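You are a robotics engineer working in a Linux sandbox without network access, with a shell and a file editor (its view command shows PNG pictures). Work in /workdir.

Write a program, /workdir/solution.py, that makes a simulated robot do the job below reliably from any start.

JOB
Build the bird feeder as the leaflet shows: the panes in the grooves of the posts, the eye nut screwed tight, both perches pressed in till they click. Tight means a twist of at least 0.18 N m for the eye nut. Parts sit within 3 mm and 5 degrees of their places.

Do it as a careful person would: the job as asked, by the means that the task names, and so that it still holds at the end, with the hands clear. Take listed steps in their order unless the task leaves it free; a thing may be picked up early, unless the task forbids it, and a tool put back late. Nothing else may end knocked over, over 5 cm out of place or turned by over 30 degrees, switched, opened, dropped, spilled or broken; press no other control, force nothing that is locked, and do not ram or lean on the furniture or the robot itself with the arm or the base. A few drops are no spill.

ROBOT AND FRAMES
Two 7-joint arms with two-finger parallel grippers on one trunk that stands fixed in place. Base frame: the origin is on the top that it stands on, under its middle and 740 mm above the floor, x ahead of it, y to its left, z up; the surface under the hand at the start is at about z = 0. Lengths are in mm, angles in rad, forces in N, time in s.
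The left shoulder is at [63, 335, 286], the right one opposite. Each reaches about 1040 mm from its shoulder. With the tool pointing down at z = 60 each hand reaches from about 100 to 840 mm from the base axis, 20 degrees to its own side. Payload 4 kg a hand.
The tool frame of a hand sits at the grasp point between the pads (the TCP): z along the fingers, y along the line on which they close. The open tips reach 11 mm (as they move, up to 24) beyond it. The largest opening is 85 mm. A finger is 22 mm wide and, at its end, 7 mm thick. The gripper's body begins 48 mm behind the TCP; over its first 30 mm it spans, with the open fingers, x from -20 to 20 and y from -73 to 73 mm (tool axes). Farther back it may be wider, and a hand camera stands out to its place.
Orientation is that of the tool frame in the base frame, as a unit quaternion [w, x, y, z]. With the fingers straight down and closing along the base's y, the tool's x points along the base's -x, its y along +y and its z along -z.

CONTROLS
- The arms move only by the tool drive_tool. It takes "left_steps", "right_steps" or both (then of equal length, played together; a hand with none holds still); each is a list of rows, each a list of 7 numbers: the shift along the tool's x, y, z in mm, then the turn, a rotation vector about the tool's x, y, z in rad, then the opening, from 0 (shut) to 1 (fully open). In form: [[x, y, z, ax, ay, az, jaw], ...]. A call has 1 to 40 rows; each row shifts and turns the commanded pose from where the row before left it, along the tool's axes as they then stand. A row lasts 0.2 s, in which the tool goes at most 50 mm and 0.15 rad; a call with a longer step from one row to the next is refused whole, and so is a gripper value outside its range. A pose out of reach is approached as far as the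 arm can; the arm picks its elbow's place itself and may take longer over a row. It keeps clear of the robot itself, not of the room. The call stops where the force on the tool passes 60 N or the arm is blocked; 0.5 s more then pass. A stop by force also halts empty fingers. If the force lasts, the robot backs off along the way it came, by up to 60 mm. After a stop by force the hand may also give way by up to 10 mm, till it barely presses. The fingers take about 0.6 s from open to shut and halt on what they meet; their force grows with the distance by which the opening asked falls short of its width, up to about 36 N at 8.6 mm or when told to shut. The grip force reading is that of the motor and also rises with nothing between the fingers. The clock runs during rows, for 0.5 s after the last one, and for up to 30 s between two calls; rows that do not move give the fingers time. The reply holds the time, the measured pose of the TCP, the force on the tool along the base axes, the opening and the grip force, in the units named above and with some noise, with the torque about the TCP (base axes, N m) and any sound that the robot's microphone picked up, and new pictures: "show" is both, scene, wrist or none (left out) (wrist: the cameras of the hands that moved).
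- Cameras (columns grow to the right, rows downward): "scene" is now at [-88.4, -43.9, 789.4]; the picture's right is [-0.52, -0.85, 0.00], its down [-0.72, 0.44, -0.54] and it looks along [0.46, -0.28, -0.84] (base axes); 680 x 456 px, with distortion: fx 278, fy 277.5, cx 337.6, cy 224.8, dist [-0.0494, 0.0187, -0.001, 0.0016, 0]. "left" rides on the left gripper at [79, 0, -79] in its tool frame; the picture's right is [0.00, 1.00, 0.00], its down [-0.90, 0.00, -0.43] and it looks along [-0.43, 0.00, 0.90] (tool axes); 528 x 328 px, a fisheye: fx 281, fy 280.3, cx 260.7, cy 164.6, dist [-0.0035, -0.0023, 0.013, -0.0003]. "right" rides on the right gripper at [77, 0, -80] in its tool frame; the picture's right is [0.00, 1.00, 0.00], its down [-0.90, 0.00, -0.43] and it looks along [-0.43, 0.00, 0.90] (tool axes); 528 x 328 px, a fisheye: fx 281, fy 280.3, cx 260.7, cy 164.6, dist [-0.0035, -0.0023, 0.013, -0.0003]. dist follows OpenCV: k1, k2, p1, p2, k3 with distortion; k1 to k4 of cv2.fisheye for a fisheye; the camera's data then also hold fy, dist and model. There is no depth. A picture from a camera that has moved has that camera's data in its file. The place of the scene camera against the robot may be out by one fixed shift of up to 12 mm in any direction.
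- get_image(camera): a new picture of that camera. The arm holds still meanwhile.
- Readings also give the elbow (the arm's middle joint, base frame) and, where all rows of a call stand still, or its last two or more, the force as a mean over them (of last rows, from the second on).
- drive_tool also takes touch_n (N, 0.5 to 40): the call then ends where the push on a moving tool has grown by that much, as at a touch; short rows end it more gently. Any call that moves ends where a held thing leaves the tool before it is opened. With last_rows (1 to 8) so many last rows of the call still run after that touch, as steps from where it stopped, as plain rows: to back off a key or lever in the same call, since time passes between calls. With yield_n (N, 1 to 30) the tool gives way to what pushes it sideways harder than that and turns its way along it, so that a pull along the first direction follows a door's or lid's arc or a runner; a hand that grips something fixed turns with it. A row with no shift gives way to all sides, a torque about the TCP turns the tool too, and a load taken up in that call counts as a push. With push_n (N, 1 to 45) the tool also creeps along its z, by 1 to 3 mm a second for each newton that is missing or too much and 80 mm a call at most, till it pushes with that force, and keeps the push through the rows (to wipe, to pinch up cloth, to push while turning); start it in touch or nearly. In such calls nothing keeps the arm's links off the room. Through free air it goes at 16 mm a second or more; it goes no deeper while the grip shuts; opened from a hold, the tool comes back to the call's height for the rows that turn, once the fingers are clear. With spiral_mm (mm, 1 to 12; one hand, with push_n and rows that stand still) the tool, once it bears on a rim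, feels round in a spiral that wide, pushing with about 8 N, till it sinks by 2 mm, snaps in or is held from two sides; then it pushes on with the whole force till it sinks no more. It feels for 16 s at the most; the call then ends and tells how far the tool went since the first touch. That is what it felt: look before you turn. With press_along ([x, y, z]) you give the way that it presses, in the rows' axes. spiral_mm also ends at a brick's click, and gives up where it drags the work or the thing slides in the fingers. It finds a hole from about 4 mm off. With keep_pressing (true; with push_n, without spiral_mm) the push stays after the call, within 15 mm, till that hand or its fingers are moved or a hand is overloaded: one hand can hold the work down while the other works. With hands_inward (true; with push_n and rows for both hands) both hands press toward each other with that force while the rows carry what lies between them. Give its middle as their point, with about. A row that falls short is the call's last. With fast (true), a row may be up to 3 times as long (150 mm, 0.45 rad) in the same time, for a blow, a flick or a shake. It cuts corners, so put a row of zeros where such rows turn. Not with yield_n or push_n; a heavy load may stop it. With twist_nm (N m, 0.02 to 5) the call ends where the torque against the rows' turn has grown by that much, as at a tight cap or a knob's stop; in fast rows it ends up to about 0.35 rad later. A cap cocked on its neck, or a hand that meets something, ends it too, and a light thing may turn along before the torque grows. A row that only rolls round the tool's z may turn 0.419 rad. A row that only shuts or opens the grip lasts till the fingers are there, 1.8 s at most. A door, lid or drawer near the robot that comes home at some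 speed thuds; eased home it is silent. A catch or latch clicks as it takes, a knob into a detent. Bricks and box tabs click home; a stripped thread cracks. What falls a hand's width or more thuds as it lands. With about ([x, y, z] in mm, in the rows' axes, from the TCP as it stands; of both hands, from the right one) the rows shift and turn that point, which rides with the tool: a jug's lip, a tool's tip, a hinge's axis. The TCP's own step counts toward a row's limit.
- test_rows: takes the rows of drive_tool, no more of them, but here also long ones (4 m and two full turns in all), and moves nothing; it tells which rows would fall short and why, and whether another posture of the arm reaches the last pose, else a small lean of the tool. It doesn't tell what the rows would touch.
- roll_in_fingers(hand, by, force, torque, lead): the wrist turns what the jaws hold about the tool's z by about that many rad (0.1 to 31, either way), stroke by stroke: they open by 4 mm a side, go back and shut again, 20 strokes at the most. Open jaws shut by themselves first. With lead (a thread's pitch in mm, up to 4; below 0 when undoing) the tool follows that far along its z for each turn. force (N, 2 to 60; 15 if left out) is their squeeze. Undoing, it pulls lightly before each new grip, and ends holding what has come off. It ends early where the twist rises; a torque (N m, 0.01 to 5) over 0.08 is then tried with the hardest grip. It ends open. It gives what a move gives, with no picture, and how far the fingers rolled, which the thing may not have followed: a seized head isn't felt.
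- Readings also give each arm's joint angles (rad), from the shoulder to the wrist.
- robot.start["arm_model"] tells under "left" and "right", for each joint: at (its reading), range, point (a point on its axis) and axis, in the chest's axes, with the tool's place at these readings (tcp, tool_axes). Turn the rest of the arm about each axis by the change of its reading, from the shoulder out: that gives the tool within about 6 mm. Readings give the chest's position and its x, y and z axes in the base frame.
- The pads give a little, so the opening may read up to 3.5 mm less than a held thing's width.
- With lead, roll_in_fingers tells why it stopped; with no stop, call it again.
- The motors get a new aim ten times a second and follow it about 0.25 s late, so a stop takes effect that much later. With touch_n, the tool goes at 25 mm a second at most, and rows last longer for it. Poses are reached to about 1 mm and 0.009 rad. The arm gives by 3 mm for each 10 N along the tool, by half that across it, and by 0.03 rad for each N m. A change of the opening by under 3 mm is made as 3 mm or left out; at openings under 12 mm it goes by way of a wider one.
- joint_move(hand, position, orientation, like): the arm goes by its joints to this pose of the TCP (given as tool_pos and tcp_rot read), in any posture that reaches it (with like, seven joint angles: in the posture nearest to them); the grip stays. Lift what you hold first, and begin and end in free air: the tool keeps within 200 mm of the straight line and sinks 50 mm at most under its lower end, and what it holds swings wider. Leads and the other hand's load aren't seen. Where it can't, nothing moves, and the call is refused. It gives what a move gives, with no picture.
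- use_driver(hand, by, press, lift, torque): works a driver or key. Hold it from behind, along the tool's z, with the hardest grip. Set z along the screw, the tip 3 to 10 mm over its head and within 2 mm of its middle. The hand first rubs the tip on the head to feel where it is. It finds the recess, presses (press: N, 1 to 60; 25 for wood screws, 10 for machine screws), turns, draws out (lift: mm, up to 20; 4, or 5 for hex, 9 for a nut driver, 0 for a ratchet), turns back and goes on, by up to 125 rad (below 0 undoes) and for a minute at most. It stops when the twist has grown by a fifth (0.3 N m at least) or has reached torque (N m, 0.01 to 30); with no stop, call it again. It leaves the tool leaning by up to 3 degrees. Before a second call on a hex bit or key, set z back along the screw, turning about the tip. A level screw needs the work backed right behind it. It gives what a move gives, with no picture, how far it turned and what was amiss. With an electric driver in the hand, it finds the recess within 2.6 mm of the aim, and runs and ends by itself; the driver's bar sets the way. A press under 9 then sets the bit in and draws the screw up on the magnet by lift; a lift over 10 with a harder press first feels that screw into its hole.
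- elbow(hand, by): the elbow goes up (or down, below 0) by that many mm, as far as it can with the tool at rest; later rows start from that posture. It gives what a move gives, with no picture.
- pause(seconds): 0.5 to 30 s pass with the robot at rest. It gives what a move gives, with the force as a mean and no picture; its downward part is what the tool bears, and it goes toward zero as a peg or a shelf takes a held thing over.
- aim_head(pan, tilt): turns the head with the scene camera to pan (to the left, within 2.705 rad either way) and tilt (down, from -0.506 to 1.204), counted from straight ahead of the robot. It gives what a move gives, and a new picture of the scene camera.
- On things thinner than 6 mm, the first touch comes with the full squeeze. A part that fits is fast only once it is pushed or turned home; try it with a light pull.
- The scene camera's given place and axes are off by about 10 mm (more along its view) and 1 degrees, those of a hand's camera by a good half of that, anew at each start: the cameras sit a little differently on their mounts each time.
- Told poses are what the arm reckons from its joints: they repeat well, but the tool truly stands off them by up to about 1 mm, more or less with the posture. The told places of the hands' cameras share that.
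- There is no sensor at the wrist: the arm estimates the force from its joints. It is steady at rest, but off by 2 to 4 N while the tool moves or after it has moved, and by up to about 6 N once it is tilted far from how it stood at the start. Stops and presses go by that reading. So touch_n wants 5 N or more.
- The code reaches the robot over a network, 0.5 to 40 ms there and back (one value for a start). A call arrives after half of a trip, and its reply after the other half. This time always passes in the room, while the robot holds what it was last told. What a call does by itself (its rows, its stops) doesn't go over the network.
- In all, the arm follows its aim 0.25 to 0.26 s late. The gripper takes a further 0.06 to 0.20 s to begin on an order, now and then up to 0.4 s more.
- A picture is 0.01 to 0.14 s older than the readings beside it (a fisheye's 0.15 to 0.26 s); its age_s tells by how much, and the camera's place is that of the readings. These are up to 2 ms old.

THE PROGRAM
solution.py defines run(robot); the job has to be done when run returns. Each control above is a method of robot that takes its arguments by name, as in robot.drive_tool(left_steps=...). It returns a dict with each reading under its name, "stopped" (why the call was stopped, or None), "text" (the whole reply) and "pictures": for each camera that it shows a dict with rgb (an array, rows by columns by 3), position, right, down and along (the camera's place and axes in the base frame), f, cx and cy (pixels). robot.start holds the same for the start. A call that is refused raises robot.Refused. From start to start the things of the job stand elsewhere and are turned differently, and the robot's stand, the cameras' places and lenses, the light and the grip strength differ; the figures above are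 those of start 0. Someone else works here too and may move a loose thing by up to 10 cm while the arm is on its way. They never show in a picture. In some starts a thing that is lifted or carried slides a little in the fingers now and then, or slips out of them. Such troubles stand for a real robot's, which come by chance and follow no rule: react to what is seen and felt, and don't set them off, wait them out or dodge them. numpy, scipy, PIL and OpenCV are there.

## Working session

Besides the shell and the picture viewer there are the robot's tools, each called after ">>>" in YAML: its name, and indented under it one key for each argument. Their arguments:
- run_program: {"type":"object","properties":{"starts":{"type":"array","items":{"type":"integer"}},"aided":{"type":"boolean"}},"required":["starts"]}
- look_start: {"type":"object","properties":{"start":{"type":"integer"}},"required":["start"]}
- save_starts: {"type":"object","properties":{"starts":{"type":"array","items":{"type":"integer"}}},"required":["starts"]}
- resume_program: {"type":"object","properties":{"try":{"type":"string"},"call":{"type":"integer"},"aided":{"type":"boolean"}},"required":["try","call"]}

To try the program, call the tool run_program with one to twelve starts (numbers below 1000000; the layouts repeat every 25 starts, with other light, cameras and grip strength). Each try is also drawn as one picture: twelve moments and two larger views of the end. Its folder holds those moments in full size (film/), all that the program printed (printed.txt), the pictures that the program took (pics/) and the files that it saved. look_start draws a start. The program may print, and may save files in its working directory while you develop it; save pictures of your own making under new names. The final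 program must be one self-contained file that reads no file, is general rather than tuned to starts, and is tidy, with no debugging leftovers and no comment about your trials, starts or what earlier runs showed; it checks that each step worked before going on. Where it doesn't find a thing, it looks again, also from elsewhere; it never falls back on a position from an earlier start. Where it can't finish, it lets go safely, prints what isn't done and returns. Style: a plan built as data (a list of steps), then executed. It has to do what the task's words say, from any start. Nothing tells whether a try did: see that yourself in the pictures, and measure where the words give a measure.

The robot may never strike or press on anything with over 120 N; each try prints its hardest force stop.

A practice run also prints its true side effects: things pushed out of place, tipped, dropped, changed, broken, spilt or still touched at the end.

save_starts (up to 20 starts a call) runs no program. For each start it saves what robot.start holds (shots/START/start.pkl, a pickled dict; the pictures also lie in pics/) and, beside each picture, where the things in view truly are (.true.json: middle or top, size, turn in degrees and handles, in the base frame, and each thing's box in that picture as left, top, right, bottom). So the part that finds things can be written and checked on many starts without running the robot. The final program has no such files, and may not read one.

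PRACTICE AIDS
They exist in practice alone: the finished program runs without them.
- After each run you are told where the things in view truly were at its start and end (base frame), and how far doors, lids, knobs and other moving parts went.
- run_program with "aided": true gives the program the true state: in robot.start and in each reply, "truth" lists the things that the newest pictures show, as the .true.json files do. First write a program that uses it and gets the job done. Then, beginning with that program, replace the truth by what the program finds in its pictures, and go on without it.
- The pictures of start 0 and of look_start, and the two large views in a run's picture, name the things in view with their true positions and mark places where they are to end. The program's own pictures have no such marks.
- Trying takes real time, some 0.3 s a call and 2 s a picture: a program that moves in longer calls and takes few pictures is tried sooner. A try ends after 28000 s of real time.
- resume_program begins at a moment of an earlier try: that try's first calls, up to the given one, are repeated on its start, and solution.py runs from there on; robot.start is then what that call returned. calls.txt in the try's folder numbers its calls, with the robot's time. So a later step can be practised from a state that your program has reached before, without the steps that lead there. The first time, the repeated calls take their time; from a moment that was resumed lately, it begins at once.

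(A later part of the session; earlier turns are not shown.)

```bash
cd /workdir; cat src/55_looking.py; cat ov.sh sq.sh st.sh; sh ov.sh 056_start191
```

```text
# ---------------------------------------------------------------- keeping track of the parts

FLAT = (4, 4, 0.7, 0.1, 0.1, 3)
VIEWPOINTS = ((0, 22), (35, 42), (-35, 12), (-20, 50), (20, 28), (-40, 36))     # so far round, and off the plumb line


def views_round(bench, spot, distance):
    """Pictures of a place from three sides, as far as the hand gets there, and with empty fingers out of the way.

    After each search in vain they are taken from elsewhere.
    """
    arm, views = bench.arm, []
    bench.park()
    bearing, (slant, pitch) = heading(np.subtract(spot, arm.shoulder)), VIEWPOINTS[bench.vain % len(VIEWPOINTS)]
    for yaw in (60, 180, 300)[::1 if arm.posture(arm.pose)[6] < bearing + 180 else -1]:
        tools = [looking(np.array(spot), distance + farther, bearing + yaw + slant + aside, pitch + steeper)
                 for farther in (0, 50, 110) for steeper in (0, 12, -12) for aside in (0, 30, -30)]
        for tool in itertools.islice(filter(bench.fits, tools), 5):
            if bench.route(arm, tool, 14.0):
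                bench.travel(tool)
                if bench.load is None and bench.room(tool, FULL_GAP, bench.fixtures(), 20.0) == 20:
                    arm.opening = FULL_GAP
                views.append(arm.picture())
                break
    if not views:
        raise Trouble("the hand cannot get where it would see enough")
    return views


def find_leaflet(bench, views):
    """Whether the pictures show the lower edge of the leaflet, whose pose is then mended."""
    pose, share = fit(LEAFLET_FOOT, bench.leaflet.pose, views, (15, 0, 0, 0, 0, 2), bench.things(bench.leaflet))
    note("leaflet", pose, share)
    if share >= SURE:
        bench.put(bench.leaflet, pose)
    return share >= SURE


def look_over(bench, spot):
    """Pictures of a place from high up. Loose things that are not where they were count as lost."""
    bench.rise()
    if bench.load is None:
        bench.use(bench.right if spot[1] < 200 else bench.left)
    tall = bool(bench.built(POSTS)) and np.linalg.norm((bench.floor.middle - spot)[:2]) < 130
    views = views_round(bench, (*spot[:2], 70 * tall), 360 + bench.hang())
    if abs(spot[1] - bench.leaflet.middle[1]) < 200:
        find_leaflet(bench, views)
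    for part in bench.parts:
        near = np.linalg.norm((part.middle - spot)[:2]) < 130
        if near and part.seat is None and part is not bench.load and not part.lost:
            part.lost = not confirm(bench, part, views)
    return views


def as_built(bench, part):
    """The kind to look for, and all the other things. The floor is one shape with what is built on it."""
    with_it = bench.built() if part is bench.floor else []
    shape = Shape().add(part.kind.shape, np.eye(4))
    for each in with_it:
        shape.add(each.kind.shape, each.seat)
    return replace(part.kind, shape=shape) if with_it else part.kind, bench.things(part, *with_it)


def trusted(pose, before, views):
    """A fitted pose. One level view tells too little of how far off a thing is, so that stays as it was."""
    way = views[0].camera[:3, 2]
    return pose if len(views) > 1 or way[2] < -0.3 else shift(*way * (way @ (before - pose)[:3, 3])) @ pose


def confirm(bench, part, views, *trials, enough=SURE):
    """How surely the pictures show a part, whose pose is then mended; 0 if that is not enough.

    Each trial gives a slack, poses to start from and, if they are guessed, True. After a miss, all of them are made.
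    """
    kind, others = as_built(bench, part)
    best = (None, 0.0)
    for slack, poses, *guessed in trials or [((3, 1, 1), [part.pose]) if kind.grips else ((4, 0.7, 0.1), [levelled(part.pose)])]:
        if best[1] < QUITE_SURE or part.misses:
            found = recognise(kind, poses, views, slack, others, any(guessed), margin=4.0 * (part.seat is not None))
            best = max(best, found, key=lambda each: each[1])
    pose, sure = best
    note("seen", part, pose, sure, views)
    if sure < enough:
        return 0.0
    part.sure = sure
    bench.put(part, trusted(nearest_turn(kind, pose, part.pose), part.pose, views))
    return sure


def nearest_turn(kind, pose, like):
    """Of all the poses that come to the same as one, that which is most like another."""
    pose = max((pose @ spin for spin in kind.turns), key=lambda each: np.trace(like[:3, :3].T @ each[:3, :3]))
    return pose @ twist(np.r_[0, 0, 0, untwist(inv(pose) @ like)[3:] * kind.round_about])


def holders(bench, kind, part):
    """The places in the rack that a part of this kind comes in, but for those that others take up."""
    places = {POSTS: [shift(x, y, RACK_TOP - TENON) for x, y in rack_holes()],
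              PANES: [shift(x, y, BOARD_TOP) @ turn("z", 90) for x, y in pane_slots()]}.get(kind, [])
    taken = [nearest_turn(kind, other.pose, bench.rack.pose @ turn("z", 90))[:3, 3]
             for other in bench.loose(kind) if other is not part and not other.lost]
    return [place for place in places
            if all(np.linalg.norm((bench.rack.pose @ place)[:3, 3] - other) > 12 for other in taken)]


def free_seats(bench, kind):
    """Those that suit a fallen part best are saved for last: they are near the rack and, for a pane, face it."""
    def ease(seat):
        pose = bench.floor.pose @ seat
        return kind is PANES and abs(pose[1, 1]) > 0.7, -pose[1, 3]

    taken = [nearest_seat(part)[:3, 3] for part in bench.built(kind)]
    seats = sorted((seat for seat in kind.seats if not any(np.allclose(seat[:3, 3], other) for other in taken)), key=ease)
    return [Target(bench.floor, seat, kind.entry, toll=rank * (3.0 if kind.slender else 0.3)) for rank, seat in enumerate(seats)]


def slot_of(bench, part):
    """Where in the rack's frame a pane stands, taken as upright, if it is in one of the slots."""
    for slot in holders(bench, PANES, part) * (part.kind is PANES):
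        off = nearest_turn(PANES, inv(bench.rack.pose @ slot) @ part.pose, UPRIGHT)
        if np.all(np.abs(off[:3, 3]) < (25, 5, 5)) and off[2, 2] > 0.99:
            return slot @ shift(x=off[0, 3])
    return None


def at_feeder(bench, part):
    return np.all(np.abs(apply(inv(bench.floor.pose), part.middle)[:2]) < (150, 105))


def locate(bench, part, views, spot):
    """Whether the pictures of a place show a lost part: in a holder or a seat, standing elsewhere, or fallen.

    What is found faintly, in an unlikely place, at the feeder or after a miss has to bear a closer look.
    """
    (kind, others), last, new = as_built(bench, part), part.pose, part.home is None
    standing = (nearest_turn(kind, pose, last) for pose in guesses(kind, views, others, spot, 220, tumbled=False))
    if not kind.grips:
        return confirm(bench, part, views, ((4, 0.7, 0.1), [levelled(last)]), ((3, 0.3, 0.1), standing))
    likely = [bench.rack.pose @ place @ turn("x", lean) for place in holders(bench, kind, part)
              for lean in ((-3, 3) if kind is PANES else (0,))]
    likely += [] if new else [last] + [target.pose for target in free_seats(bench, kind)]
    likely = [pose for pose in likely if np.linalg.norm(pose[:2, 3] - spot[:2]) < 220]
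    likely = [((1.5, 1, 1), likely)] + [((3, 2, 0.5), standing, True)] * new

    def fallen(pictures, middle, radius):
        return (3, 3, 3), guesses(kind, pictures, others, middle, radius, tumbled=True), True

    for trials in (likely, [fallen(views, spot, 200)]):
        sure = confirm(bench, part, views, *trials, enough=FAINT)
        if sure >= QUITE_SURE and trials is likely and not (part.misses or at_feeder(bench, part)):
            return True
        if sure:
            close = views_round(bench, part.middle, 190 + bench.hang())
            if confirm(bench, part, close, ((2, 2, 2), [part.pose]), fallen(close, part.middle, 60)):
                return True
    part.pose, part.lost = last, True
    return False


def find_parts(bench, *kinds):
    """Looks for the lost parts of some kinds, or of all: first where they are likeliest, then all along the table.

    Other lost parts are only sought in the pictures that this takes. One that stays hidden waits for the rest of its kind.
    """
    looks, tried = [], []

    def needed(part):
        return not kinds or part.kind in (FLOORS, *kinds)

    def look_at(spot):
        spot = np.clip(spot, (430, -700, 0), (620, 300, 0))
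        if all(np.linalg.norm(spot - seen) > 50 for _, seen in looks):
            looks.append((look_over(bench, spot), spot))
        return min(looks, key=lambda look: np.linalg.norm(look[1] - spot))

    while lost := [part for part in bench.parts if part.lost and part not in tried]:
        part = max(lost, key=needed)
        tried.append(part)
        spots = [part.middle] + sorted((LEFT, MIDDLE, RIGHT), key=lambda spot: abs(spot[1] - part.middle[1]))
        searched = []
        for views, spot in map(look_at, spots) if needed(part) else list(looks):
            if views not in searched and locate(bench, part, views, spot):
                if part.home is None:
                    part.home = part.pose
                break
            searched.append(views)
    missing = [part for part in bench.parts if part.lost and needed(part)]
    bench.vain = (bench.vain + 1) * bool(missing)
    for part in missing:
        if bench.vain < 4 or all(other.lost for other in bench.loose(part.kind)):
            raise Trouble(f"the {part.kind.name} is not to be seen")


def calibrate(bench):
    """Finds the floor, and from views of it all round, where the right hand's camera truly sits."""
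    arm, floor, slack = bench.arm, bench.floor, (10, 10, 0.1, 0.05, 0.05, 4)
    bench.rise()
    views, poses = views_round(bench, (*floor.pose[:2, 3], 0), 360), []
    for view in views:
        rough = guesses(FLOORS, [view], bench.things(floor), floor.pose[:3, 3], 250, tumbled=False)
        pose, sure = recognise(FLOORS, rough, [view], (5, 8, 0.5), bench.things(floor))
        poses += [nearest_turn(FLOORS, pose, np.eye(4))] if sure >= SURE else []
    if poses:
        floor.pose = levelled(np.mean(poses, axis=0))
    if len(poses) < max(len(views), 2) or apart(FLOORS, poses[0], poses[-1]) > 45:
        bench.vain += 1
        raise Trouble("the floor is not clearly seen")
    bench.put(floor, fit_mount(FLOOR, floor.pose, views, slack, bench.things(floor), poses)[0])

    def beside_rod(yaw):
        return shift(*floor.pose[:3, 3]) @ turn("z", yaw) @ upright((45, 0, 125), 0)

    yaws = (50, 140, 230, 320)[::1 if arm.posture(arm.pose)[6] < 180 else -1]
    bench.travel(raised(beside_rod(yaws[0]), 120))
    for last, yaw in zip((None, yaws[0]) + yaws[:-1], yaws[:1] + yaws):
        if last is not None:
            arm.follow([beside_rod(each) for each in np.linspace(last, yaw, 13)] if last != yaw
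                       else arm.between(arm.aim, beside_rod(yaw)))
        views.append(arm.picture())
        if fit(FLOOR, floor.pose, views[-1:], (2, 2, 2, 0.5, 0.5, 1), bench.things(floor))[1] < 0.7:
            raise Trouble("the floor has moved")
    pose, share = fit_mount(FLOOR, floor.pose, views, slack, bench.things(floor), [floor.pose] * len(views))
    note("mount", arm.mount[:3], np.degrees(arm.mount[3:]), share)
    if share < 0.8:
        raise Trouble("the views of the floor do not agree")
    bench.put(floor, pose)
    if not find_leaflet(bench, views):
        bench.vain += 1
        raise Trouble("the leaflet is not to be seen")
    bench.leaflet.home = bench.leaflet.pose


def calibrate_left(bench):
    """Finds where the left hand's camera truly sits, from views of the plain board and the parts on it."""
    find_parts(bench)
    arm, board, shape = bench.use(bench.left), bench.board, Shape()
    parts = [part for part in bench.parts if part.kind in (BOARDS, CONES, ROOFS, NUTS, PERCHES)]
    for part in parts:
        shape.add(part.kind.shape, inv(board.pose) @ part.pose)
    views, others = views_round(bench, board.middle, 230), bench.things(*parts)
    seen = [fit(shape, board.pose, [view], (9, 9, 9, 0.8, 0.8, 0.8), others)[0] for view in views]
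    share = fit_mount(shape, board.pose, views, (1, 1, 0.5, 0.1, 0.1, 0.3), others, seen)[1]
    note("mount", len(views), arm.mount[:3], np.degrees(arm.mount[3:]), share)
    if share < 0.6:
        arm.mount[:] = 0
        for part in parts:
            part.lost = True
        raise Trouble("the views of the board do not agree")


def sight(bench, base):
    """New pictures of the floor or a board, whose pose is mended unless the load hides it. The left camera joins in
    if it is watching: it learns its own place from the feeder."""
    views = [bench.arm.picture()]
    kind, others = as_built(bench, base)
    shape, pose = kind.shape, base.pose
    if len(views[0].outline(shape, pose, others)[0]) >= 12:
        pose, share = fit(shape, levelled(pose), views, FLAT, others)
        note("seen", base, pose, share, views)
        if share < SURE:
            base.lost = True
            raise Trouble(f"the {kind.name} is not where it was")
        pose = trusted(pose, base.pose, views)
        bench.put(base, pose)
    if bench.watching and base is bench.floor:
        view, others = bench.left.picture(), others + [(hand(bench.arm.gap), bench.arm.pose)]
        for slack in ((2, 2, 2, 0.3, 0.3, 0.3), (6, 6, 6, 0.6, 0.6, 0.6)):
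            seen, share = fit(shape, pose, [view], slack, others, pivot=shift(*apply(pose, (0, 0, 70))))
            note("side", view.n, share, untwist(inv(pose) @ seen)[:3])
            if share >= 0.7:
                view.mount = untwist(inv(view.told) @ pose @ inv(seen) @ view.camera)
                return views + [view]
    return views


def gauge_posts(bench, views):
    """Mends how the posts lean in their sockets: nearly as they did, or hardly at all."""
    for post in bench.built(POSTS):
        others = bench.things(post) + [(hand(bench.arm.gap), bench.arm.pose)]
        starts = [blend(bench.floor.pose @ nearest_seat(post), post.pose, share) for share in (0.8, 0.0)]
        found = [fit(POST, start, views, (0.1, 0.1, 0.2, 1.2, 1.2, 0.7), others, start @ shift(z=TENON)) for start in starts]
        pose, share = max(found, key=lambda each: support(POST, each[0], views, others))
        bench.put(post, pose if share >= FAINT else starts[0])
    note("leans", [lean_of(post) for post in bench.built(POSTS)])


def nearest_seat(part):
    """The seat that a built part is meant to have."""
    return min(part.kind.seats, key=lambda seat: np.linalg.norm(seat[:3, 3] - part.seat[:3, 3]))


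def lean_of(post):
    """How far the top of a post stands off its place, along the floor's x and y."""
    return (apply(post.seat, (0, 0, POST_LENGTH)) - apply(nearest_seat(post), (0, 0, POST_LENGTH)))[:2]


def sight_from_above(bench, spot):
    """Looks down on a place at the feeder: from over the rod or, if that is out of reach, with the arm stretched out."""
    arm = bench.arm
    yaw, outward = arm.posture(arm.pose)[6], heading(spot - arm.shoulder) + 180
    tools = [shift(*spot[:2]) @ turn("z", yaw + more) @ upright((23, 0, height), 0)
             for height in (CLEAR_HEIGHT, CLEAR_HEIGHT + 40) for more in (0, 30, -30, 70, -70)]
    tools += [looking(spot, far, outward + more, pitch) for pitch in (0, -15, -30) for far in (230, 290) for more in (0, -35, 35)]
    bench.travel(next(filter(bench.fits, tools), tools[0]))
    return sight(bench, bench.floor)
for s in "$@"; do d=runs/$s; echo == $d; grep '^!!\|INJECT \|^STEP' $d/log.txt | grep -v INJECTED | awk '/^STEP/{s=$2;next}{print s": "$0}' | sed 's/ [0-9]* [0-9]* \[.*//; s/!! [^:]*: //' | uniq -c | sed 's/^ *1 //; s/^ *\([0-9]*\) \([0-9]*:\)/\1x \2/' | cut -c1-90 | paste -sd';'; done
# sq.sh DIR STEP NAME [width]: step log, only 'seen' lines of NAME
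sh st.sh $1 $2 ${4:-150} | grep -v "settle\|^ side\|INJECTED\|ODD\|^ leans" | awk -v n="seen $3" '!/^ seen/ || index($0,n)'
# st.sh dir step [width]: log of a step, compact
sed -n "/^STEP $2 /,/^STEP $(($2+1)) /p" runs/$1/log.txt | grep -v "grip 0.0\|-inf" | sed 's/  */ /g; s/\[ /[/g; s/ \]/]/g; s/; the commanded pose is now the measured one//; s/stopped in //' | cut -c1-${3:-150}
== runs/056_start191
5: INJECT seed cone;2x 7: INJECT post;3x 10: the pane does not go in;11: the part slipped out of the fingers;11: the pane does not seem to sit as it should;11: the floor is not where it was;15: INJECT eye nut;15: the part slipped out of the fingers;17: INJECT perch;20: !! END after call 917 cpu 235
```

```bash
cd /workdir; cat src/25_kinds.py; cat devtail.py | head -120; cat x5.py x5a.py
```

```text
# ---------------------------------------------------------------- how each part is held and where it belongs

def spins(count, axis="z"):
    return [turn(axis, 360 * k / count) for k in range(count)]


def upended(height):
    return shift(z=height) @ turn("y", 180)


@dataclass(eq=False)
class Grip:
    pose: np.ndarray        # of the tool, on the part
    width: float            # between the pads
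    opening: float          # of the fingers on their way in and out
    feel: bool = False      # the fingertips go down till they touch what the part lies on


def hold(place, yaw=0.0, lean=0.0, reach=0.0):
    """The tool's pose on a part. It leans towards its camera, and the place lies so far beyond the TCP."""
    return shift(*place) @ turn("z", yaw) @ turn("y", -lean) @ DOWN @ shift(z=-reach)


def reach_for(width, depth, slant):
    """The reach at which slanting fingers end so far under a place."""
    slant = np.radians(slant)
    return fingertip(width) - (depth - 11 * abs(np.sin(slant))) / np.cos(slant)


def by_corner(width, depth, slant):
    """The shift of the tool that puts the lower corners of slanting pads on a place, ending so far under it."""
    sine, cosine = abs(np.sin(np.radians(slant))), np.cos(np.radians(slant))
    aside = max(11 - depth / (sine + cosine), 0) * np.clip(slant / 19, -1, 1)
    return shift(aside, 0, (depth - (11 - abs(aside)) * sine) / cosine - fingertip(width))


def lying_grips(heights, yaws, leans, width, opening, depth, feel=False, dip=0.0):
    """Grips for a part that lies on its side with its head dipping by so much, with the camera either way."""
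    return [Grip(hold((0, 0, z), yaw, side * lean) @ by_corner(width, depth, side * (90 - lean + dip)), width, opening, feel)
            for lean, side, z, yaw in itertools.product(leans, SIDES, heights, yaws)]


def rim_grips(*ways, opening=16.0):
    """Grips on the faces of a pane, each given as the lean and the x and z at which the fingertips end."""
    return [Grip(hold((side * x, 0, z), 0, side * lean, fingertip(PANE_THICK)), PANE_THICK, opening)
            for lean, x, z in ways for side in SIDES]


def bar_grips(leans, places, depths):
    """Grips across a perch."""
    return [Grip(hold((x, 0, 0), lean=lean) @ by_corner(2 * PERCH_RADIUS, depth, -lean), 2 * PERCH_RADIUS, 20)
            for lean, x, depth in itertools.product(leans, places, depths)]


@dataclass(eq=False)
class Kind:
    name: str
    shape: Shape
    turns: list             # turns that leave it as it was
    round_about: tuple = (0, 0, 0)  # the axis about which no turn of it shows
    twins: list = ()        # turns that leave it nearly as it was
    lies: list = ()         # ways in which it can come to rest, the best first
    topples: float = 50.0   # from how far off the best of them it falls into it
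    grips: list = ()        # the best first; a thing with none is not lifted
    spare_grips: list = ()  # these only serve to stand it up again
    handles: list = ()      # places by which it can be dragged
    seats: list = ()        # poses in the floor's frame
    seat_turns: list = ()   # if given, it is set in only in these of its turns
    play: tuple = (2.5, 2.5, 2.5, 4, 4, 4)  # how far off a seat it may be, along and about its own axes
    entry: float = 0.0      # how far above its seat it begins to engage
    gropes: tuple = (0, 0)  # if a spiral would drag the work, it is tried so far aside instead
    slides: float = 0.0     # from how far above its seat it slides home by itself
    slender: bool = False   # the hand's own camera does not show well enough how it is held
    hands: tuple = ("right", "left")


QUARTERS, UPRIGHT, PRONE = (180, 270, 0, 90), np.eye(4), turn("x", 90)
ROOF_AT, ROOF_TOP, NUT_AT = 127.0, 195.0, 197.0

FLOORS = Kind("floor", FLOOR, spins(2))
RACKS = Kind("board with the rack", RACK, spins(1), twins=spins(2)[1:])
BOARDS = Kind("plain board", BOARD, spins(2))
LEAFLETS = Kind("leaflet", LEAFLET, spins(1))
CONES = Kind(
    "seed cone", CONE, spins(24), round_about=(0, 0, 1), lies=[UPRIGHT, turn("x", 118), turn("x", 118)],
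    grips=[Grip(hold((0, 0, 39.5), lean=45, reach=12), 2 * NECK_RADIUS, 34)],
    spare_grips=[Grip(hold((0, 0, 39.5), lean=lean, reach=12), 2 * NECK_RADIUS, 34) for lean in (0, -35)]
    + lying_grips([33], [0], (100, 85, 115, 70), 2 * NECK_RADIUS, 28, 7, dip=29)
    + lying_grips([CONE_RIM / 2], [0], (105, 90, 120, 75, 140, 160), 2 * CONE_RADIUS, 72, 12, dip=29),
    handles=[(0, 0, 25)],
    seats=[shift(z=DECK)], play=(2.5, 2.5, 2.5, 4, 4, 180), entry=ROD_TOP - DECK, slides=120)
POSTS = Kind(
    "post", POST, spins(1), twins=spins(4)[1:] + [upended(POST_LENGTH) @ spin for spin in spins(4)],
    lies=[PRONE, PRONE, UPRIGHT],
    grips=[Grip(hold((0, 0, 123), yaw), 2 * POST_HALF, 34) for yaw in QUARTERS]
    + lying_grips((121, 104, 84), QUARTERS, (45, 60, 75, 90), 2 * POST_HALF, 28, 6.5),
    spare_grips=lying_grips((64, 44, 24), QUARTERS, (90, 65, 115, 45, 135), 2 * POST_HALF, 28, 6.5)
    + lying_grips((121, 96, 74), QUARTERS, (115, 135), 2 * POST_HALF, 28, 6.5)
    + lying_grips((24,), QUARTERS, (160,), 2 * POST_HALF, 28, 12)
    + lying_grips((70, 95, 45, 121, 24), [yaw for yaw in range(0, 360, 22) if 10 < yaw % 90 < 80], (90, 60, 120),
                  2 * POST_HALF, 30, 2),
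    handles=[(0, 0, z) for z in (65, 25, 105)],
    seats=[spin @ shift(-SOCKET_AT, -SOCKET_AT, DECK - TENON) for spin in spins(4)], entry=TENON,
    slender=True, hands=("right",))
PANES = Kind(
    "pane", PANE, spins(2) + [upended(PANE_HEIGHT) @ spin for spin in spins(2)], lies=[PRONE, PRONE, UPRIGHT],
    grips=[Grip(hold((x, 0, 110)), PANE_THICK, 22) for x in (-22, 22)]
    + rim_grips((0, 0, 86), (30, -20, 84), (30, 10, 86), (55, -22, 84))
    + lying_grips((80, 62), [90], (60, 75, 90), 2 * PANE_HALF, 85, 0.5, feel=True),
    spare_grips=lying_grips((50, 70, 85), [90], (90, 70, 110), 2 * PANE_HALF, 85, 0.5, feel=True)
    + rim_grips(*itertools.product((90, 55, 125), [-26], (50, 82)))
    + lying_grips((50, 80), (79, 101), (90, 65, 115), 2 * PANE_HALF - 1, 85, 8, feel=True)
    + rim_grips(*itertools.product(range(-30, 121, 15), [-28], [91]), (15, -15, 89), (75, -32, 70), opening=12.5),
    handles=[(x, 0, z) for x in (0, -28, 28) for z in (50, 12, 88)],
    seats=[spin @ shift(0, -SOCKET_AT, DECK + SILL) for spin in spins(4)], seat_turns=spins(2),
    entry=POST_LENGTH - TENON - SILL, gropes=(0, 0.6), slides=65, slender=True, hands=("right",))
ROOFS = Kind(
    "roof", ROOF, spins(4), lies=[UPRIGHT, UPRIGHT, turn("x", 140)],
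    grips=[Grip(hold((0, 0, 72)), 2 * KNOB_HALF, 52)],
    spare_grips=[Grip(hold((0, 0, 57), lean=lean, reach=reach_for(2 * KNOB_HALF, 9, lean)), 2 * KNOB_HALF, 52)
                 for lean in (25, -25)]
    + [Grip(shift(x, ROOF_HALF - 14, 12) @ turn("x", 80) @ turn("z", yaw) @ shift(z=-fingertip(13)), 13, 30)
       for x in (0, 35, -35) for yaw in (0, 180)],
    handles=circle(70, 10, 4), seats=[shift(z=ROOF_AT)], seat_turns=spins(2), entry=ROD_TOP - ROOF_AT)
NUTS = Kind(
    "eye nut", NUT, spins(2), lies=[UPRIGHT, turn("x", 105), turn("y", 82)], topples=12.0,
    grips=[Grip(hold((0, 0, 40)), 2 * EYE_WIRE, 38)],
    spare_grips=lying_grips([EYE_AT + 4], [0], (45, 60, 82), 2 * EYE_WIRE, 20, 9, dip=-8)
    + lying_grips([EYE_AT], [90], (65, 55, 75), EYE_ACROSS, 37, 2.5, feel=True, dip=14)
    + lying_grips([NUT_BASE / 2], [90], (104, 76, 132, 58, 150), 2 * NUT_RADIUS, 29, 6, dip=14)
    + lying_grips([NUT_BASE / 2], range(0, 180, 15), (104, 76, 132, 58, 150), 2 * NUT_RADIUS, 27, 3, dip=14),
    handles=[(x, 0, EYE_AT + 1) for x in (0, -4, 4, -9, 9)],
    seats=[shift(z=NUT_AT) @ turn("z", 120)], seat_turns=spins(1), play=(2.5, 2.5, 7, 6, 6, 180),
    entry=ROD_TOP - NUT_AT, gropes=(1.5, 0.4))
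PERCHES = Kind(
    "perch", PERCH, [a @ b for a in spins(2) for b in spins(24, "x")], round_about=(1, 0, 0), lies=[UPRIGHT],
    grips=bar_grips((0, -42, -55, 42, 55, -30, 30), (0, 15, -15, 30, -30), (7, 3)),
    spare_grips=bar_grips((0, 25, -25, 50, -50, 75, -75), (50, -50, 72, -72), (3,)),
    handles=[(x, 0, 0) for x in (0, -40, 40, -70, 70)],
    seats=[spin @ shift(NOTCH_AT, 0, NOTCH_FLOOR + PERCH_RADIUS) @ turn("z", 90) for spin in spins(2)],
    play=(2.0, 3.5, 3.5, 180, 4, 4), entry=11.0, slides=6.0, hands=("left", "right"))


# ---- DEV
import pickle, time as _time, builtins, traceback
DEV = dict(n=0, calls=0, truth=None, t=0, step=0)
np.set_printoptions(precision=2, suppress=True, linewidth=200)
_LOG = open('log.txt', 'w')
def log(*a): builtins.print(*a, file=_LOG, flush=True)
def print(*a, last=[None]):
    log('!!', *a)
    if a != last[0]: builtins.print(*a)
    last[0] = a
def ps(T): return '%s %s' % (T[:3, 3].round(2), Rotation.from_matrix(T[:3, :3]).as_euler('xyz', degrees=True).round(1))
def note(what, *a):
    if what == "grip" and (a[0] == 0 or len(a) < 4): return
    if what in ("seen", "held"):
        part, pose, share, views = a[:4]
        if pose is None: return log('   %s %s: none' % (what, part.kind.name))
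        d = untwist(inv(part.pose) @ nearest_turn(part.kind, pose, part.pose))
        return log('   %s %s v%s %.2f moved %s %s -> %s' % (what, part.kind.name, [v.n for v in views], share, d[:3], np.degrees(d[3:]).round(1), ps(pose)), *np.round(a[4:], 1))
    log('  ', what, *[ps(x) if getattr(x, 'shape', 0) == (4, 4) else np.array(x).round(1).tolist() if isinstance(x, list) else round(x, 2) if isinstance(x, float) else x for x in a])
class Spy:
    def __init__(s, r): s._r = r; s.start = r.start; s.Refused = r.Refused
    def __getattr__(s, k):
        f = getattr(s._r, k)
        def g(**kw):
            o = f(**kw); DEV['calls'] += 1; DEV['t'] = o.get('t', DEV.get('t'))
            if o.get('truth'): DEV['truth'] = o['truth']
            x = [l for l in o['text'].split('\n') if any(w in l.lower() for w in ('sound', 'heard', 'click', 'thud', 'stop', 'short')) and 'so far' not in l]
            sd = 'left' if 'left_steps' in kw else 'right'
            x = ['touch %s f %s m %s' % (o[sd + '_tool_pos'], o[sd + '_wrist_force'], o[sd + '_moment']) + l[:l.find(':')].replace('stopped in', '') + ' gave' * ('gave' in l) if 'changed by as much as was asked' in l else l for l in x]
            if DEV.get('verbose'): log('      <%d>' % DEV['calls'], k, {a: b for a, b in kw.items() if 'steps' not in a}, len(kw.get(sd + '_steps', [])), o[sd + '_tool_pos'], o[sd + '_wrist_force'], o[sd + '_moment'], o[sd + '_joint angles'], o['stopped'])
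            J = o.get(sd + '_joint angles')
            if J and (J[1] < 0.0 or J[5] < -0.6 or max(abs(J[0]), abs(J[2]), abs(J[4])) > 1.9): x.append('ODD %s %s %s' % (sd, np.round(J, 1).tolist(), o[sd + '_tool_pos']))
            if x: log('      [%d t%.0f]' % (DEV['calls'], DEV['t']), ' | '.join(x))
            return o
        return g
_picture = Arm.picture
def _pic(self):
    v = _picture(self); v.n = DEV['n']; DEV['n'] += 1
    pickle.dump(dict(pic=self.reply['pictures'][self.side], tool=v.tool, gap=v.gap, mount=self.mount.copy(), cast=self.cast, truth=self.reply.get('truth'), call=DEV['calls'], side=self.side, state=state(DEV['bench'])), open('v%03d.pkl' % v.n, 'wb'))
    return v
Arm.picture = _pic
DEVSTATE
def run(robot):
    robot = Spy(robot); bench = DEV['bench'] = Bench(robot)
    first = 0
    if STATE is not None:
        s = pickle.loads(STATE); restore(bench, s); first = s['step']; DEV.update(calls=s['calls'], n=s['n'])
    try:
        for i, step in list(enumerate(PLAN))[first:LAST]:
            DEV['step'] = i
            log('STEP', i, step[0], 'after call', DEV['calls'], 't', DEV.get('t'), 'cpu %.0f' % _time.process_time())
            pickle.dump(dict(state=state(bench)), open('s%02d.pkl' % i, 'wb'))
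            if not carry_out(bench, *step):
                print('GAVE UP at', i, step[0]); bench.arm.picture()
                if not (DEV.get('goon') and i in (5, 13, 15) and not bench.load): break
        else:
            DEV['step'] = i + 1; pickle.dump(dict(state=state(bench)), open('s%02d.pkl' % (i + 1), 'wb')); print('END after call', DEV['calls'], 'cpu %.0f' % _time.process_time())
        if LAST is None:
            carry_out(bench, "set down what the hand holds", empty_hand); carry_out(bench, "take the hands away", withdraw)
    except Exception:
        log(traceback.format_exc()); builtins.print('CRASH', traceback.format_exc()[-600:])

# practice only: let go of the load part of the way through a carry
_drive = Bench.drive; _done = []; _rng = []; _armed = []
_pick = pick
def pick(bench, part, goals):
    ok = _pick(bench, part, goals); _armed[:] = [1] * (ok and goals is seats); return ok
def _dropping(self, arm, route):
    part = self.load
    if self.laden(arm) and route and _armed:
        _armed.clear(); _done.append(part)
        if not _rng: _rng.append(np.random.default_rng(int(abs(self.right.mount).sum() * 1e4) + SEED))
        if _rng[0].random() < ODDS.get(part.kind.name, 0) - _done.count(part) + 1:
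            poses = [arm.aim]
            for g in route: poses += arm.between(poses[-1], g, 15.0)
            k = _rng[0].integers(1, len(poses) - 3)
            arm.follow(poses[1:k + 1]); arm.grip(min(85, self.grip.width + 14)); arm.play(np.zeros((4, 6))); arm.grip(0)
            log('INJECT', part.kind.name, k, len(poses), ps(arm.pose @ self.in_hand))
            raise Dropped("INJECTED")
    return _drive(self, arm, route)
Bench.drive = _dropping
_print = print
def print(*a): log('!!', *a) if 'GAVE' not in a[0] and 'END' not in a[0] else _print(*a)
PATIENCE = 14
SEED = 13; ODDS = {'seed cone': 0.5, 'post': 0.25, 'pane': 0.3, 'roof': 0.35, 'eye nut': 0.7, 'perch': 0.6}
PLAN[16] = ("skip", lambda b: None); DEV['goon'] = True
```

```bash
cd /workdir; sh sq.sh 056_start191 7 post 190 | head -120
```

```text
STEP 7 set post 2 in its socket after call 106 t 245.7 cpu 34
 grip 3.0 right 5.5 1 [631.03 -446.73 133.51] [179.8 0.1 -94.5] [464.79 -173.92 125.07] [-179.9 0. 2.] 0.0
 seen post v[34] 1.00 moved [-0.1 -0.75 -0.75] [-0.2 0.1 0.6] -> [630.71 -445.8 9.76] [-0.3 -0.1 176.1]
 gripped 18.0 [-0.38 -0.71 0.06]
INJECT post 4 42 [605.84 -404.51 72.16] [-0.1 -0.1 -169.4]
 leaflet [345.75 -260. -0.] [0. -0. 0.] 1.0
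 seen post v[35, 36, 37] 0.96 moved [-0.12 -0.39 -0.57] [-0. 0.2 -0.1] -> [626.38 -511.36 10.25] [0.3 -0. 85.6]
 seen post v[35, 36, 37] 0.41 moved [17.23 -150.8 -69.53] [0.3 -3.5 -100.5] -> [561.1 -259.38 2.82] [2.7 -1.8 90.]
 seen post v[38, 39, 40] 0.48 moved [-11.13 -7.3 0.52] [-3.7 7. 2.] -> [568.42 -270.51 2.64] [-1. 5.1 92.1]
 seen post v[35, 36, 37] 0.84 moved [-145.28 -43.9 12.21] [-0.1 3.6 100.7] -> [605.52 -404.91 8.32] [0. -0.2 -169.2]
 seen post v[41, 42, 43] 0.83 moved [-0.21 0.05 -0.2] [0. 0.1 -0.1] -> [605.73 -404.92 8.13] [0.1 -0.2 -169.3]
 grip 3.0 right 5.11 0 [626.91 -511.48 133.25] [-179.7 -0. 85.6] [464.79 -173.92 125.07] [180. 0.1 -88.] 0.0
 seen post v[44] 1.00 moved [-1.13 0.13 -0.11] [-0.1 0.5 0.5] -> [626.16 -512.48 10.14] [0.2 0.5 86.1]
 gripped 18.0 [0.53 0.53 -0.57]
INJECT post 29 42 [496.63 -241.55 138.43] [0.1 0. -53.4]
 leaflet [346.71 -260. 0.] [0. -0. -0.2] 1.0
 seen post v[45, 46, 47] 0.49 moved [50.72 37.32 -135.58] [0.3 1.5 53.8] -> [556.88 -259.87 2.85] [0.9 1.1 0.5]
 seen post v[48, 49, 50] 0.84 moved [78.64 16.3 44.6] [4.2 -99.4 6.3] -> [636.26 -243.65 46.17] [-174.5 -81.6 -178.6]
 grip 3.0 right 4.5 120 [610.02 -246.59 60.63] [179.2 -8.4 6.9] [599.89 -761.52 42.57] [179.2 -8.4 -38.7] 0.0
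 seen post v[51] 0.85 moved [0.41 -0.37 0.17] [0. -0.2 -0.2] -> [636.07 -244.04 46.56] [-176. -81.4 -177.]
 gripped 18.0 [-0.12 0.23 0.54]
 lifted 0.95 0.97 0.18
 held post v[54] 0.68 moved [-0.09 -0.06 -0.05] [-0.1 0.1 0.] -> [621.39 -778.59 53.01] [-174.7 -81.7 135.9] 1.9 1.0 0.0
 entered False -7.04 [-1.9 1.2 3.4] [0 0] [-7.19 -0.22 0.87]
 seen post v[55, 56, 57] 0.65 moved [-1.03 2.81 -0.66] [1.4 -0.1 -0.6] -> [622.72 -776.53 27.15] [-177.5 -81.5 140.2]
 seen post v[58, 59, 60] 0.83 moved [-18.13 -2.52 2.2] [-1.3 8.8 -0.6] -> [621.53 -778.94 8.91] [46.6 -89.6 -85.2]
 grip 3.0 right 4.52 0 [622.03 -576.48 132.97] [-179.7 -0.2 86.6] [464.52 -174.09 125.46] [179.9 0.1 -88.1] 0.0
 seen post v[61] 1.00 moved [-0.7 -0.26 -0.4] [-0. 0.3 -1.] -> [621.7 -576.76 9.57] [0.2 0.2 85.6]
 gripped 18.0 [0.28 0.48 0.27]
 held post v[62, 63] 0.92 moved [0.39 -0.11 0.04] [0.1 -0.5 -0.] -> [465.1 -174.47 43.81] [0.1 -0.4 -88.1] 25.4 24.5 0.0
 entered False 8.69 [-1.8 0.7 1.3] [0 0] [0.11 0.57 -7.31]
 [205 t478] touch [465.7, -174.7, 124.9] f [-1.7, -0.8, 1.1] m [0.07, -0.3, -0.06] row 10 (right hand)
 lowered -0.11 [-1.7 -0.8 1.1]
 seen post v[64, 65] 0.95 moved [-0.02 -0.04 -0.08] [-0.1 -0.1 -0.] -> [464.84 -173.65 1.94] [-0.1 -0.1 -88.2]
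 inspected 0.95 [-0.02 -0.04 -0.08 -0.11 -0.05 -0.04]
STEP 8 set post 3 in its socket after call 210 t 483.7 cpu 71
```

```bash
cd /workdir; for s in 8 9 10 11; do sh st.sh 056_start191 $s 170 | grep -v "settle\|INJECTED\|ODD\|seen pane\|seen board\|seen plain\|seen perch\|seen roof\|seen eye"; done | head -150
```

```text
STEP 8 set post 3 in its socket after call 210 t 483.7 cpu 71
 grip 3.0 right 3.0 1 [606.08 -404.71 131.13] [179.8 -0.1 -79.3] [467.85 -265.54 125.09] [-180. 0. 91.8] 0.0
 seen post v[66] 0.95 moved [-0.07 -0.21 -0.07] [-0.3 0.2 0.7] -> [605.76 -404.7 8.05] [-0.2 -0. -168.6]
 gripped 18.0 [-0.37 -0.16 0.26]
 seen floor v[67] 0.91 moved [0.16 -0.18 0.06] [0. 0.2 -0.1] -> [512.47 -218.37 0.1] [0. 0.2 1.7]
 side 68 0.92 [0.48 -1.05 0.44]
 held post v[67, 68] 0.94 moved [0.73 -0.63 -6.38] [-0.7 -0.1 -0.2] -> [469.12 -266.76 36.18] [-0.9 -0.2 1.3] 15.2 33.9 6.0
 seen floor v[69] 0.90 moved [0.01 0.02 -0.12] [0. -0. 0.] -> [512.48 -218.35 -0.02] [0. 0.2 1.7]
 side 70 0.92 [0.63 -1.04 0.52]
 held post v[69, 70] 0.92 moved [-0.12 -1.06 0.42] [-0.5 -0.1 -0.1] -> [468.28 -266.46 43.2] [-0.3 0.2 1.7] 33.9 33.1 0.0
 entered False 8.69 [-1.3 0.8 1.2] [0 0] [0.27 0.04 -7.31]
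 [225 t513] touch [468.2, -267.3, 131.1] f [-1.4, 0.6, 1.7] m [-0.25, -0.27, 0.14] row 10 (right hand)
 lowered 0.29 [-1.4 0.6 1.7]
 seen floor v[71] 0.92 moved [-0.09 0.08 -0.14] [-0. -0.1 0.1] -> [512.39 -218.27 -0.16] [0. 0.2 1.8]
 side 72 0.91 [1.06 -1.2 0.53]
 seen post v[71, 72] 0.95 moved [0.03 0.05 -0.04] [-0.1 0.1 -0.1] -> [467.88 -265.63 1.93] [-0.1 0.3 1.6]
 inspected 0.95 [0.03 0.05 -0.04 -0.07 0.08 -0.13]
 leans [[0.0, 0.1], [-0.0, -0.3], [0.2, 0.2]]
STEP 9 set post 4 in its socket after call 230 t 518.7 cpu 76
STEP 9 set post 4 in its socket after call 230 t 518.7 cpu 76
 grip 3.0 right -0.23 498 [529.22 -695.46 33.15] [159.8 -28.2 -28.7] [616.34 -551.92 134.27] [-179.8 60. 104.2] 0.0
 seen post v[73] 0.85 moved [-0.7 -0.91 0.18] [-0.6 0.1 -89.2] -> [620.82 -779.53 8.2] [89.3 -0.6 -129.]
 seen post v[73, 74, 75, 76] 0.81 moved [-0.66 0.83 -0.01] [0.5 -0.1 89.] -> [621.25 -779.03 9.02] [49.7 -89.5 -88.4]
 gripped 18.3 [1.25 1.03 -1.36]
 elbow 17.85 4.4 [528.8 -694.9 63.5] [159.8 -28.1 -28.9] [528.94 -695.36 63.6] [160. -28.1 -28.9]
 held post v[77] 0.87 moved [2.88 1.27 -1.41] [0.8 -1. 0.] -> [621.07 -574.3 49.44] [0.8 -0.8 86.2] 11.8 10.8 0.0
 entered False 8.97 [-1.9 1.3 1.1] [0 0] [-0.4 -0.34 -6.95]
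 [252 t579] touch [624.0, -551.2, 134.7] f [-1.1, 0.9, 2.9] m [0.4, 0.06, -0.13] row 11 (right hand)
 lowered -0.13 [-1.1 0.9 2.9]
 grip 3.0 right 4.56 0 [622.37 -576.03 132.92] [-179.9 0. 86.1] [560.16 -262.82 124.7] [-179.8 -0. 91.8] 0.0
 seen post v[78] 0.91 moved [1.68 -0.61 -0.6] [0.8 -0.5 -89.] -> [622.86 -574.4 9.32] [0.8 0.3 -2.9]
 seen post v[78, 79, 80, 81] 0.82 moved [-0.14 -1.46 0.95] [-0.8 0.6 89.4] -> [622.65 -575.87 10.25] [0.2 0.1 86.4]
 gripped 18.0 [-0.59 -0.55 0.65]
 seen floor v[82] 0.88 moved [-0.31 -0.35 0.06] [-0.1 -0. -0.] -> [512.09 -218.63 -0.1] [-0.1 0.1 1.8]
 side 83 0.9 [1.12 -0.91 0.22]
 held post v[82, 83] 0.84 moved [-1.15 -0.67 0.34] [-0.3 0.4 -0.1] -> [559.56 -264.93 42.4] [-0.1 0.6 92.] 20.1 19.2 0.0
 entered False 8.36 [-1.7 0. 0.7] [0 0] [0.43 0.59 -7.64]
 [275 t629] touch [559.2, -263.7, 125.0] f [-1.4, 0.8, 2.3] m [-0.26, -0.32, 0.11] row 9 (right hand)
 lowered 1.16 [-1.4 0.8 2.3]
 seen floor v[84] 0.90 moved [-0.16 0.25 -0.24] [0.1 -0. -0.] -> [511.92 -218.39 -0.34] [0. 0.1 1.8]
 side 85 0.92 [1.25 -1.28 0.5]
 seen post v[84, 85] 0.89 moved [-0.19 0.41 -1.13] [-0.1 0.2 0.3] -> [558.91 -263.15 0.39] [0.1 0.1 92.1]
 inspected 0.89 [-0.19 0.41 -1.13 -0.08 0.17 0.32]
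 leans [[0.2, 0.2], [-0.6, 0.3], [0.2, -0.2], [0.5, 0.1]]
STEP 10 slide pane 1 into its grooves after call 280 t 634.9 cpu 85
STEP 10 slide pane 1 into its grooves after call 280 t 634.9 cpu 85
 grip 3.0 right 3.67 0 [527. -432.04 118.29] [179.9 -0. -93.9] [557.57 -195.06 139.55] [-179.9 -0. 91.8] 0
 gripped 2.8 [0.15 0.46 -0.5]
 seen floor v[87] 0.91 moved [-0.19 -0.19 0.53] [-0. 0. 0.1] -> [511.73 -218.59 0.18] [0. 0.1 1.8]
 side 88 0.92 [1.48 -1.14 -0.14]
 leans [[0.3, 0.1], [-0.6, 0.1], [0.3, -0.1], [0.4, 0.3]]
 held pane v[87, 88] 0.86 moved [0.22 -0.12 0.53] [-0.1 -0.3 -0.1] -> [558.05 -217.06 157.84] [-0.3 -0.3 -89.] 17.0 16.2 0.0
 [291 t660] touch [558.0, -194.6, 243.1] f [-2.1, 0.7, 0.7] m [-0.34, -0.41, -0.01] row 7 (right hand)
 entered True 102.94 [-2.1 0.7 0.7] [0. 0.] [0.1 0.79 0.11]
 seen floor v[89] 0.94 moved [0.04 0.04 -0.12] [0. -0. -0.] -> [511.78 -218.54 0.06] [0.1 0.1 1.8]
 side 90 0.93 [1.55 -1.24 -0.09]
 leans [[0.5, 0.1], [-0.9, 0.7], [0.2, -0.1], [0.5, 0.2]]
 held pane v[89, 90] 0.90 moved [0.12 0.1 0.34] [-0.1 -0.1 -0.1] -> [556.95 -217.43 158.04] [-0.6 0.2 -88.7] 18.8 17.8 0.0
 [297 t668] touch [558.0, -194.7, 243.2] f [-1.0, 1.0, 1.2] m [-0.18, -0.38, -0.04] row 7 (right hand)
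 entered True 103.44 [-1. 1. 1.2] [0. 0.6] [-0.34 1.15 0.47]
 seen floor v[91] 0.92 moved [0.06 -0.02 -0.14] [-0. -0. 0.] -> [511.84 -218.57 -0.08] [0. 0.1 1.8]
 side 92 0.92 [1.47 -1.11 0.12]
 leans [[0.5, 0.2], [-0.8, 0.8], [0.2, -0.2], [0.5, 0.2]]
 held pane v[91, 92] 0.88 moved [0.24 -0.09 -0.15] [-0.1 -0.2 0.] -> [556.75 -217.93 157.68] [-0.3 -0.2 -88.7] 18.4 17.5 0.0
 [303 t677] touch [556.5, -194.8, 243.0] f [-0.8, 0.1, 0.6] m [0.03, -0.21, -0.02] row 7 (right hand)
 entered True 103.15 [-0.8 0.1 0.6] [-0. -0.6] [-0. -0.01 0.25]
 seen floor v[93] 0.94 moved [0. 0.33 0.01] [0.1 -0. -0.] -> [511.83 -218.24 -0.07] [0.1 0.1 1.8]
 side 94 0.93 [1.45 -1.35 0.13]
 leans [[0.4, 0.1], [-0.8, 1.5], [0.2, -0.2], [0.5, 0.4]]
 held pane v[93, 94] 0.88 moved [-0.22 -0.05 0.17] [-0.1 0.1 -0.] -> [556.48 -216.38 157.77] [-0.3 0.3 -88.7] 19.5 18.6 0.0
 [309 t685] touch [557.7, -194.6, 243.2] f [-0.4, 0.5, 1.5] m [-0.08, -0.07, -0.02] row 7 (right hand)
 entered True 103.51 [-0.4 0.5 1.5] [-0. 0.6] [0.09 1. 0.57]
 seen floor v[95] 0.92 moved [-0.07 -0.47 0.11] [-0. 0. 0.] -> [511.78 -218.71 0.04] [0.1 0.1 1.8]
 side 96 0.92 [1.49 -0.82 0.08]
 leans [[0.5, 0.2], [-0.6, 2.2], [0.1, -0.3], [0.4, 0.4]]
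 held pane v[95, 96] 0.90 moved [0.97 -0.31 0.16] [-0.1 -0.3 0.] -> [556.92 -216.86 158.18] [-0.1 -0.2 -88.7] 19.0 18.5 0.0
 [315 t693] touch [557.2, -194.5, 243.3] f [-1.5, 0.7, 1.0] m [-0.22, -0.34, 0.0] row 7 (right hand)
 entered True 103.56 [-1.5 0.7 1.] [0. -0.6] [0.52 0.81 0.67]
!! slide pane 1 into its grooves: the pane does not go in
 held pane v[97] 0.86 moved [-0.09 0.04 -0.06] [0.1 0.1 -0.2] -> [527.16 -410. 49.82] [0.6 0.2 86.2] 6.7 3.4 0.0
 [320 t705] touch [527.4, -431.9, 133.8] f [-1.0, -0.6, 1.4] m [0.22, -0.24, 0.1] row 8 (right hand)
 entered True 16.01 [-1. -0.6 1.4] [0. 0.] [0.27 0.1 -1.66]
 held pane v[98] 0.91 moved [0.18 0.41 0.07] [0.2 0. 0.] -> [527.61 -409.93 50.39] [0.3 0.2 85.7] 6.2 5.3 0.0
 entered False 10.4 [-0.4 0.1 1.3] [0. 0.6] [-0.08 0.61 -7.45]
 [326 t715] touch [527.9, -431.6, 118.4] f [-1.7, 0.6, 0.6] m [-0.25, -0.23, 0.12] row 12 (right hand)
 lowered 0.7 [-1.7 0.6 0.6]
 push 1 2.23 None [-0.8 1.2 -0.6]
 seen floor v[99] 0.92 moved [0.03 0.45 0.06] [-0. 0. -0.] -> [511.79 -218.26 0.1] [0. 0.1 1.8]
 side 100 0.91 [1.39 -1.17 0.09]
 leans [[0.3, 0.2], [-0.7, 2.1], [0.2, -0.2], [0.5, 0.3]]
 push 1 2.1 None [-1.3 0.8 -0.3]
 seen floor v[101] 0.90 moved [0.26 -0. 0.09] [-0. 0. 0.] -> [512.04 -218.25 0.2] [0. 0.2 1.9]
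 side 102 0.92 [1.14 -1.25 -0.07]
 leans [[0.3, 0.2], [-0.5, 2.2], [0.2, -0.3], [0.5, 0.3]]
 push 1 2.22 None [-0.5 1.6 0.4]
 seen floor v[103] 0.93 moved [0.06 -0.06 -0.15] [0. -0. -0.] -> [512.11 -218.32 0.04] [0. 0.1 1.8]
 side 104 0.92 [1.11 -1.18 0.1]
 leans [[0.3, 0.2], [-0.5, 2.0], [0.3, -0.2], [0.4, 0.3]]
 grip 3.0 right 3.67 0 [526.84 -431.4 117.96] [179.9 0. -94.] [557.65 -194.95 139.97] [-179.9 -0. 91.8] 0
 gripped 2.8 [0.17 -0.14 -0.71]
 seen floor v[106] 0.90 moved [-0.5 -0.09 0.2] [0. 0. -0.] -> [511.62 -218.42 0.25] [0. 0.2 1.8]
 side 107 0.92 [1.67 -1.22 -0.17]
 leans [[0.3, 0.3], [-0.3, 2.0], [0.3, -0.1], [0.4, 0.2]]
 held pane v[106, 107] 0.88 moved [0.19 0.33 0.44] [0.1 0.1 -0.] -> [558.59 -215.5 157.85] [-0. 0.3 -89.1] 17.4 16.6 0.0
 [359 t778] touch [558.5, -192.7, 242.9] f [-2.6, 0.4, 0.9] m [-0.27, -0.6, -0.04] row 7 (right hand)
 entered True 102.52 [-2.6 0.4 0.9] [0. 0.] [0.55 1.78 -0.18]
 seen floor v[108] 0.92 moved [0.27 0.23 -0.16] [0.1 -0. 0.] -> [511.87 -218.18 0.08] [0.2 0.1 1.8]
 side 109 0.91 [1.36 -1.34 0.02]
 leans [[0.4, 0.3], [-0.7, 2.6], [0.2, -0.2], [0.4, 0.2]]
 held pane v[108, 109] 0.88 moved [0.23 -0.54 0.2] [-0.4 -0.5 -0.3] -> [555.96 -215.59 157.96] [-0.9 0.1 -88.9] 18.7 17.8 0.0
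 [365 t786] touch [557.1, -193.9, 243.6] f [-1.0, 0.0, 2.0] m [-0.05, -0.28, -0.04] row 7 (right hand)
 entered True 103.33 [-1. 0. 2.] [0. 0.6] [0.38 0.31 0.44]
 seen floor v[110] 0.93 moved [-0.28 -0.22 -0.08] [-0.1 0. 0.] -> [511.6 -218.41 -0.] [0. 0.1 1.8]
 side 111 0.91 [1.7 -1.13 0.11]
 leans [[0.4, 0.2], [-0.7, 3.7], [0.2, -0.1], [0.4, 0.2]]
 held pane v[110, 111] 0.88 moved [0.15 -0.26 0.12] [-0. -0.1 0.] -> [556.49 -215.65 157.72] [-0.3 0.4 -88.8] 19.5 18.6 0.0
 [371 t794] touch [556.7, -192.8, 243.6] f [-1.3, 0.8, 0.4] m [-0.03, -0.32, 0.02] row 6 (right hand)
 entered True 103.56 [-1.3 0.8 0.4] [-0. -0.6] [-0.27 0.73 0.62]
 seen floor v[112] 0.94 moved [0.27 -0.1 0.27] [0. -0. 0.] -> [511.87 -218.5 0.27] [0. 0.1 1.9]
 side 113 0.91 [1.44 -1.08 -0.17]
 leans [[0.5, 0.2], [-0.7, 4.1], [0.1, -0.1], [0.4, 0.2]]
 held pane v[112, 113] 0.88 moved [0.28 0.46 0.14] [0. -0. 0.1] -> [556.54 -214.61 158.2] [-0.5 0.5 -88.7] 19.2 18.3 0.0
 [377 t802] touch [557.8, -192.7, 243.5] f [-1.8, 0.6, 2.3] m [-0.12, -0.41, -0.01] row 7 (right hand)
 entered True 103.29 [-1.8 0.6 2.3] [-0. 0.6] [0.21 1.68 0.4]
 seen floor v[114] 0.93 moved [-0.01 0.17 -0.07] [-0. -0. -0.1] -> [511.85 -218.33 0.2] [0. 0.1 1.8]
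 side 115 0.9 [1.49 -1.28 -0.14]
 leans [[0.5, 0.2], [-0.5, 4.1], [-0.0, -0.1], [0.4, 0.3]]
 held pane v[114, 115] 0.87 moved [0.27 -0.27 -0.18] [-0.1 -0.2 -0.1] -> [556.46 -215.71 157.9] [-0.4 -0.2 -88.7] 19.5 18.5 0.0
 [383 t810] touch [556.4, -192.6, 243.5] f [-1.1, 1.0, 1.6] m [-0.28, -0.22, 0.02] row 7 (right hand)
 entered True 103.11 [-1.1 1. 1.6] [0. -0.6] [-0.01 -0.01 0.19]
!! slide pane 1 into its grooves: the pane does not go in
 held pane v[116] 0.90 moved [0.2 -0.02 0.03] [0. -0. 0.] -> [527.85 -409.98 49.9] [0.2 -0.1 85.8] 6.6 5.7 0.0
 entered False 10.44 [-1.9 0.7 0.7] [0. 0.] [-0.03 0.61 -7.35]
 [389 t825] touch [527.0, -432.6, 118.7] f [-0.4, 1.2, 1.9] m [-0.43, -0.21, -0.06] row 10 (right hand)
 lowered 0.44 [-0.4 1.2 1.9]
 seen floor v[117] 0.88 moved [0.36 0.22 -0.16] [0.1 -0.1 0.] -> [512.2 -218.1 0.03] [0.1 0. 1.8]
 side 118 0.89 [1.02 -1.36 0.12]
 leans [[0.4, 0.2], [-0.4, 4.9], [-0.0, -0.1], [0.2, 0.3]]
 seen floor v[119] 0.90 moved [-0.1 -0.13 -0.15] [0. 0. 0.] -> [512.11 -218.24 -0.12] [0.1 0.1 1.8]
 side 120 0.91 [1.19 -1.28 0.21]
 leans [[0.4, 0.2], [-0.5, 4.8], [-0.0, -0.2], [0.1, 0.3]]
 seen floor v[121] 0.89 moved [0.01 0. 0.07] [-0. -0. -0.] -> [512.12 -218.24 -0.05] [0.1 0.1 1.8]
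 side 122 0.91 [1.2 -1.26 0.16]
 leans [[0.4, 0.2], [-0.7, 4.8], [-0.1, -0.2], [0.1, 0.3]]
 grip 3.0 right 3.55 0 [526.91 -432.36 118.03] [179.9 0.1 -94.1] [557.6 -195.06 139.93] [-179.9 -0.1 91.8] 0
 gripped 2.8 [-0.21 0.34 -0.53]
 seen floor v[124] 0.90 moved [-0.34 -0.18 0.24] [-0.1 0.1 -0.] -> [511.78 -218.43 0.19] [0. 0.2 1.8]
 side 125 0.9 [1.53 -1.12 -0.11]
 leans [[0.3, 0.3], [-0.3, 3.9], [0.2, -0.3], [0.3, 0.4]]
 held pane v[124, 125] 0.87 moved [-0.44 0.26 0.19] [-0. -0.2 -0.] -> [558.05 -214.34 158.38] [0.1 0. -88.7] 18.2 17.7 0.0
```

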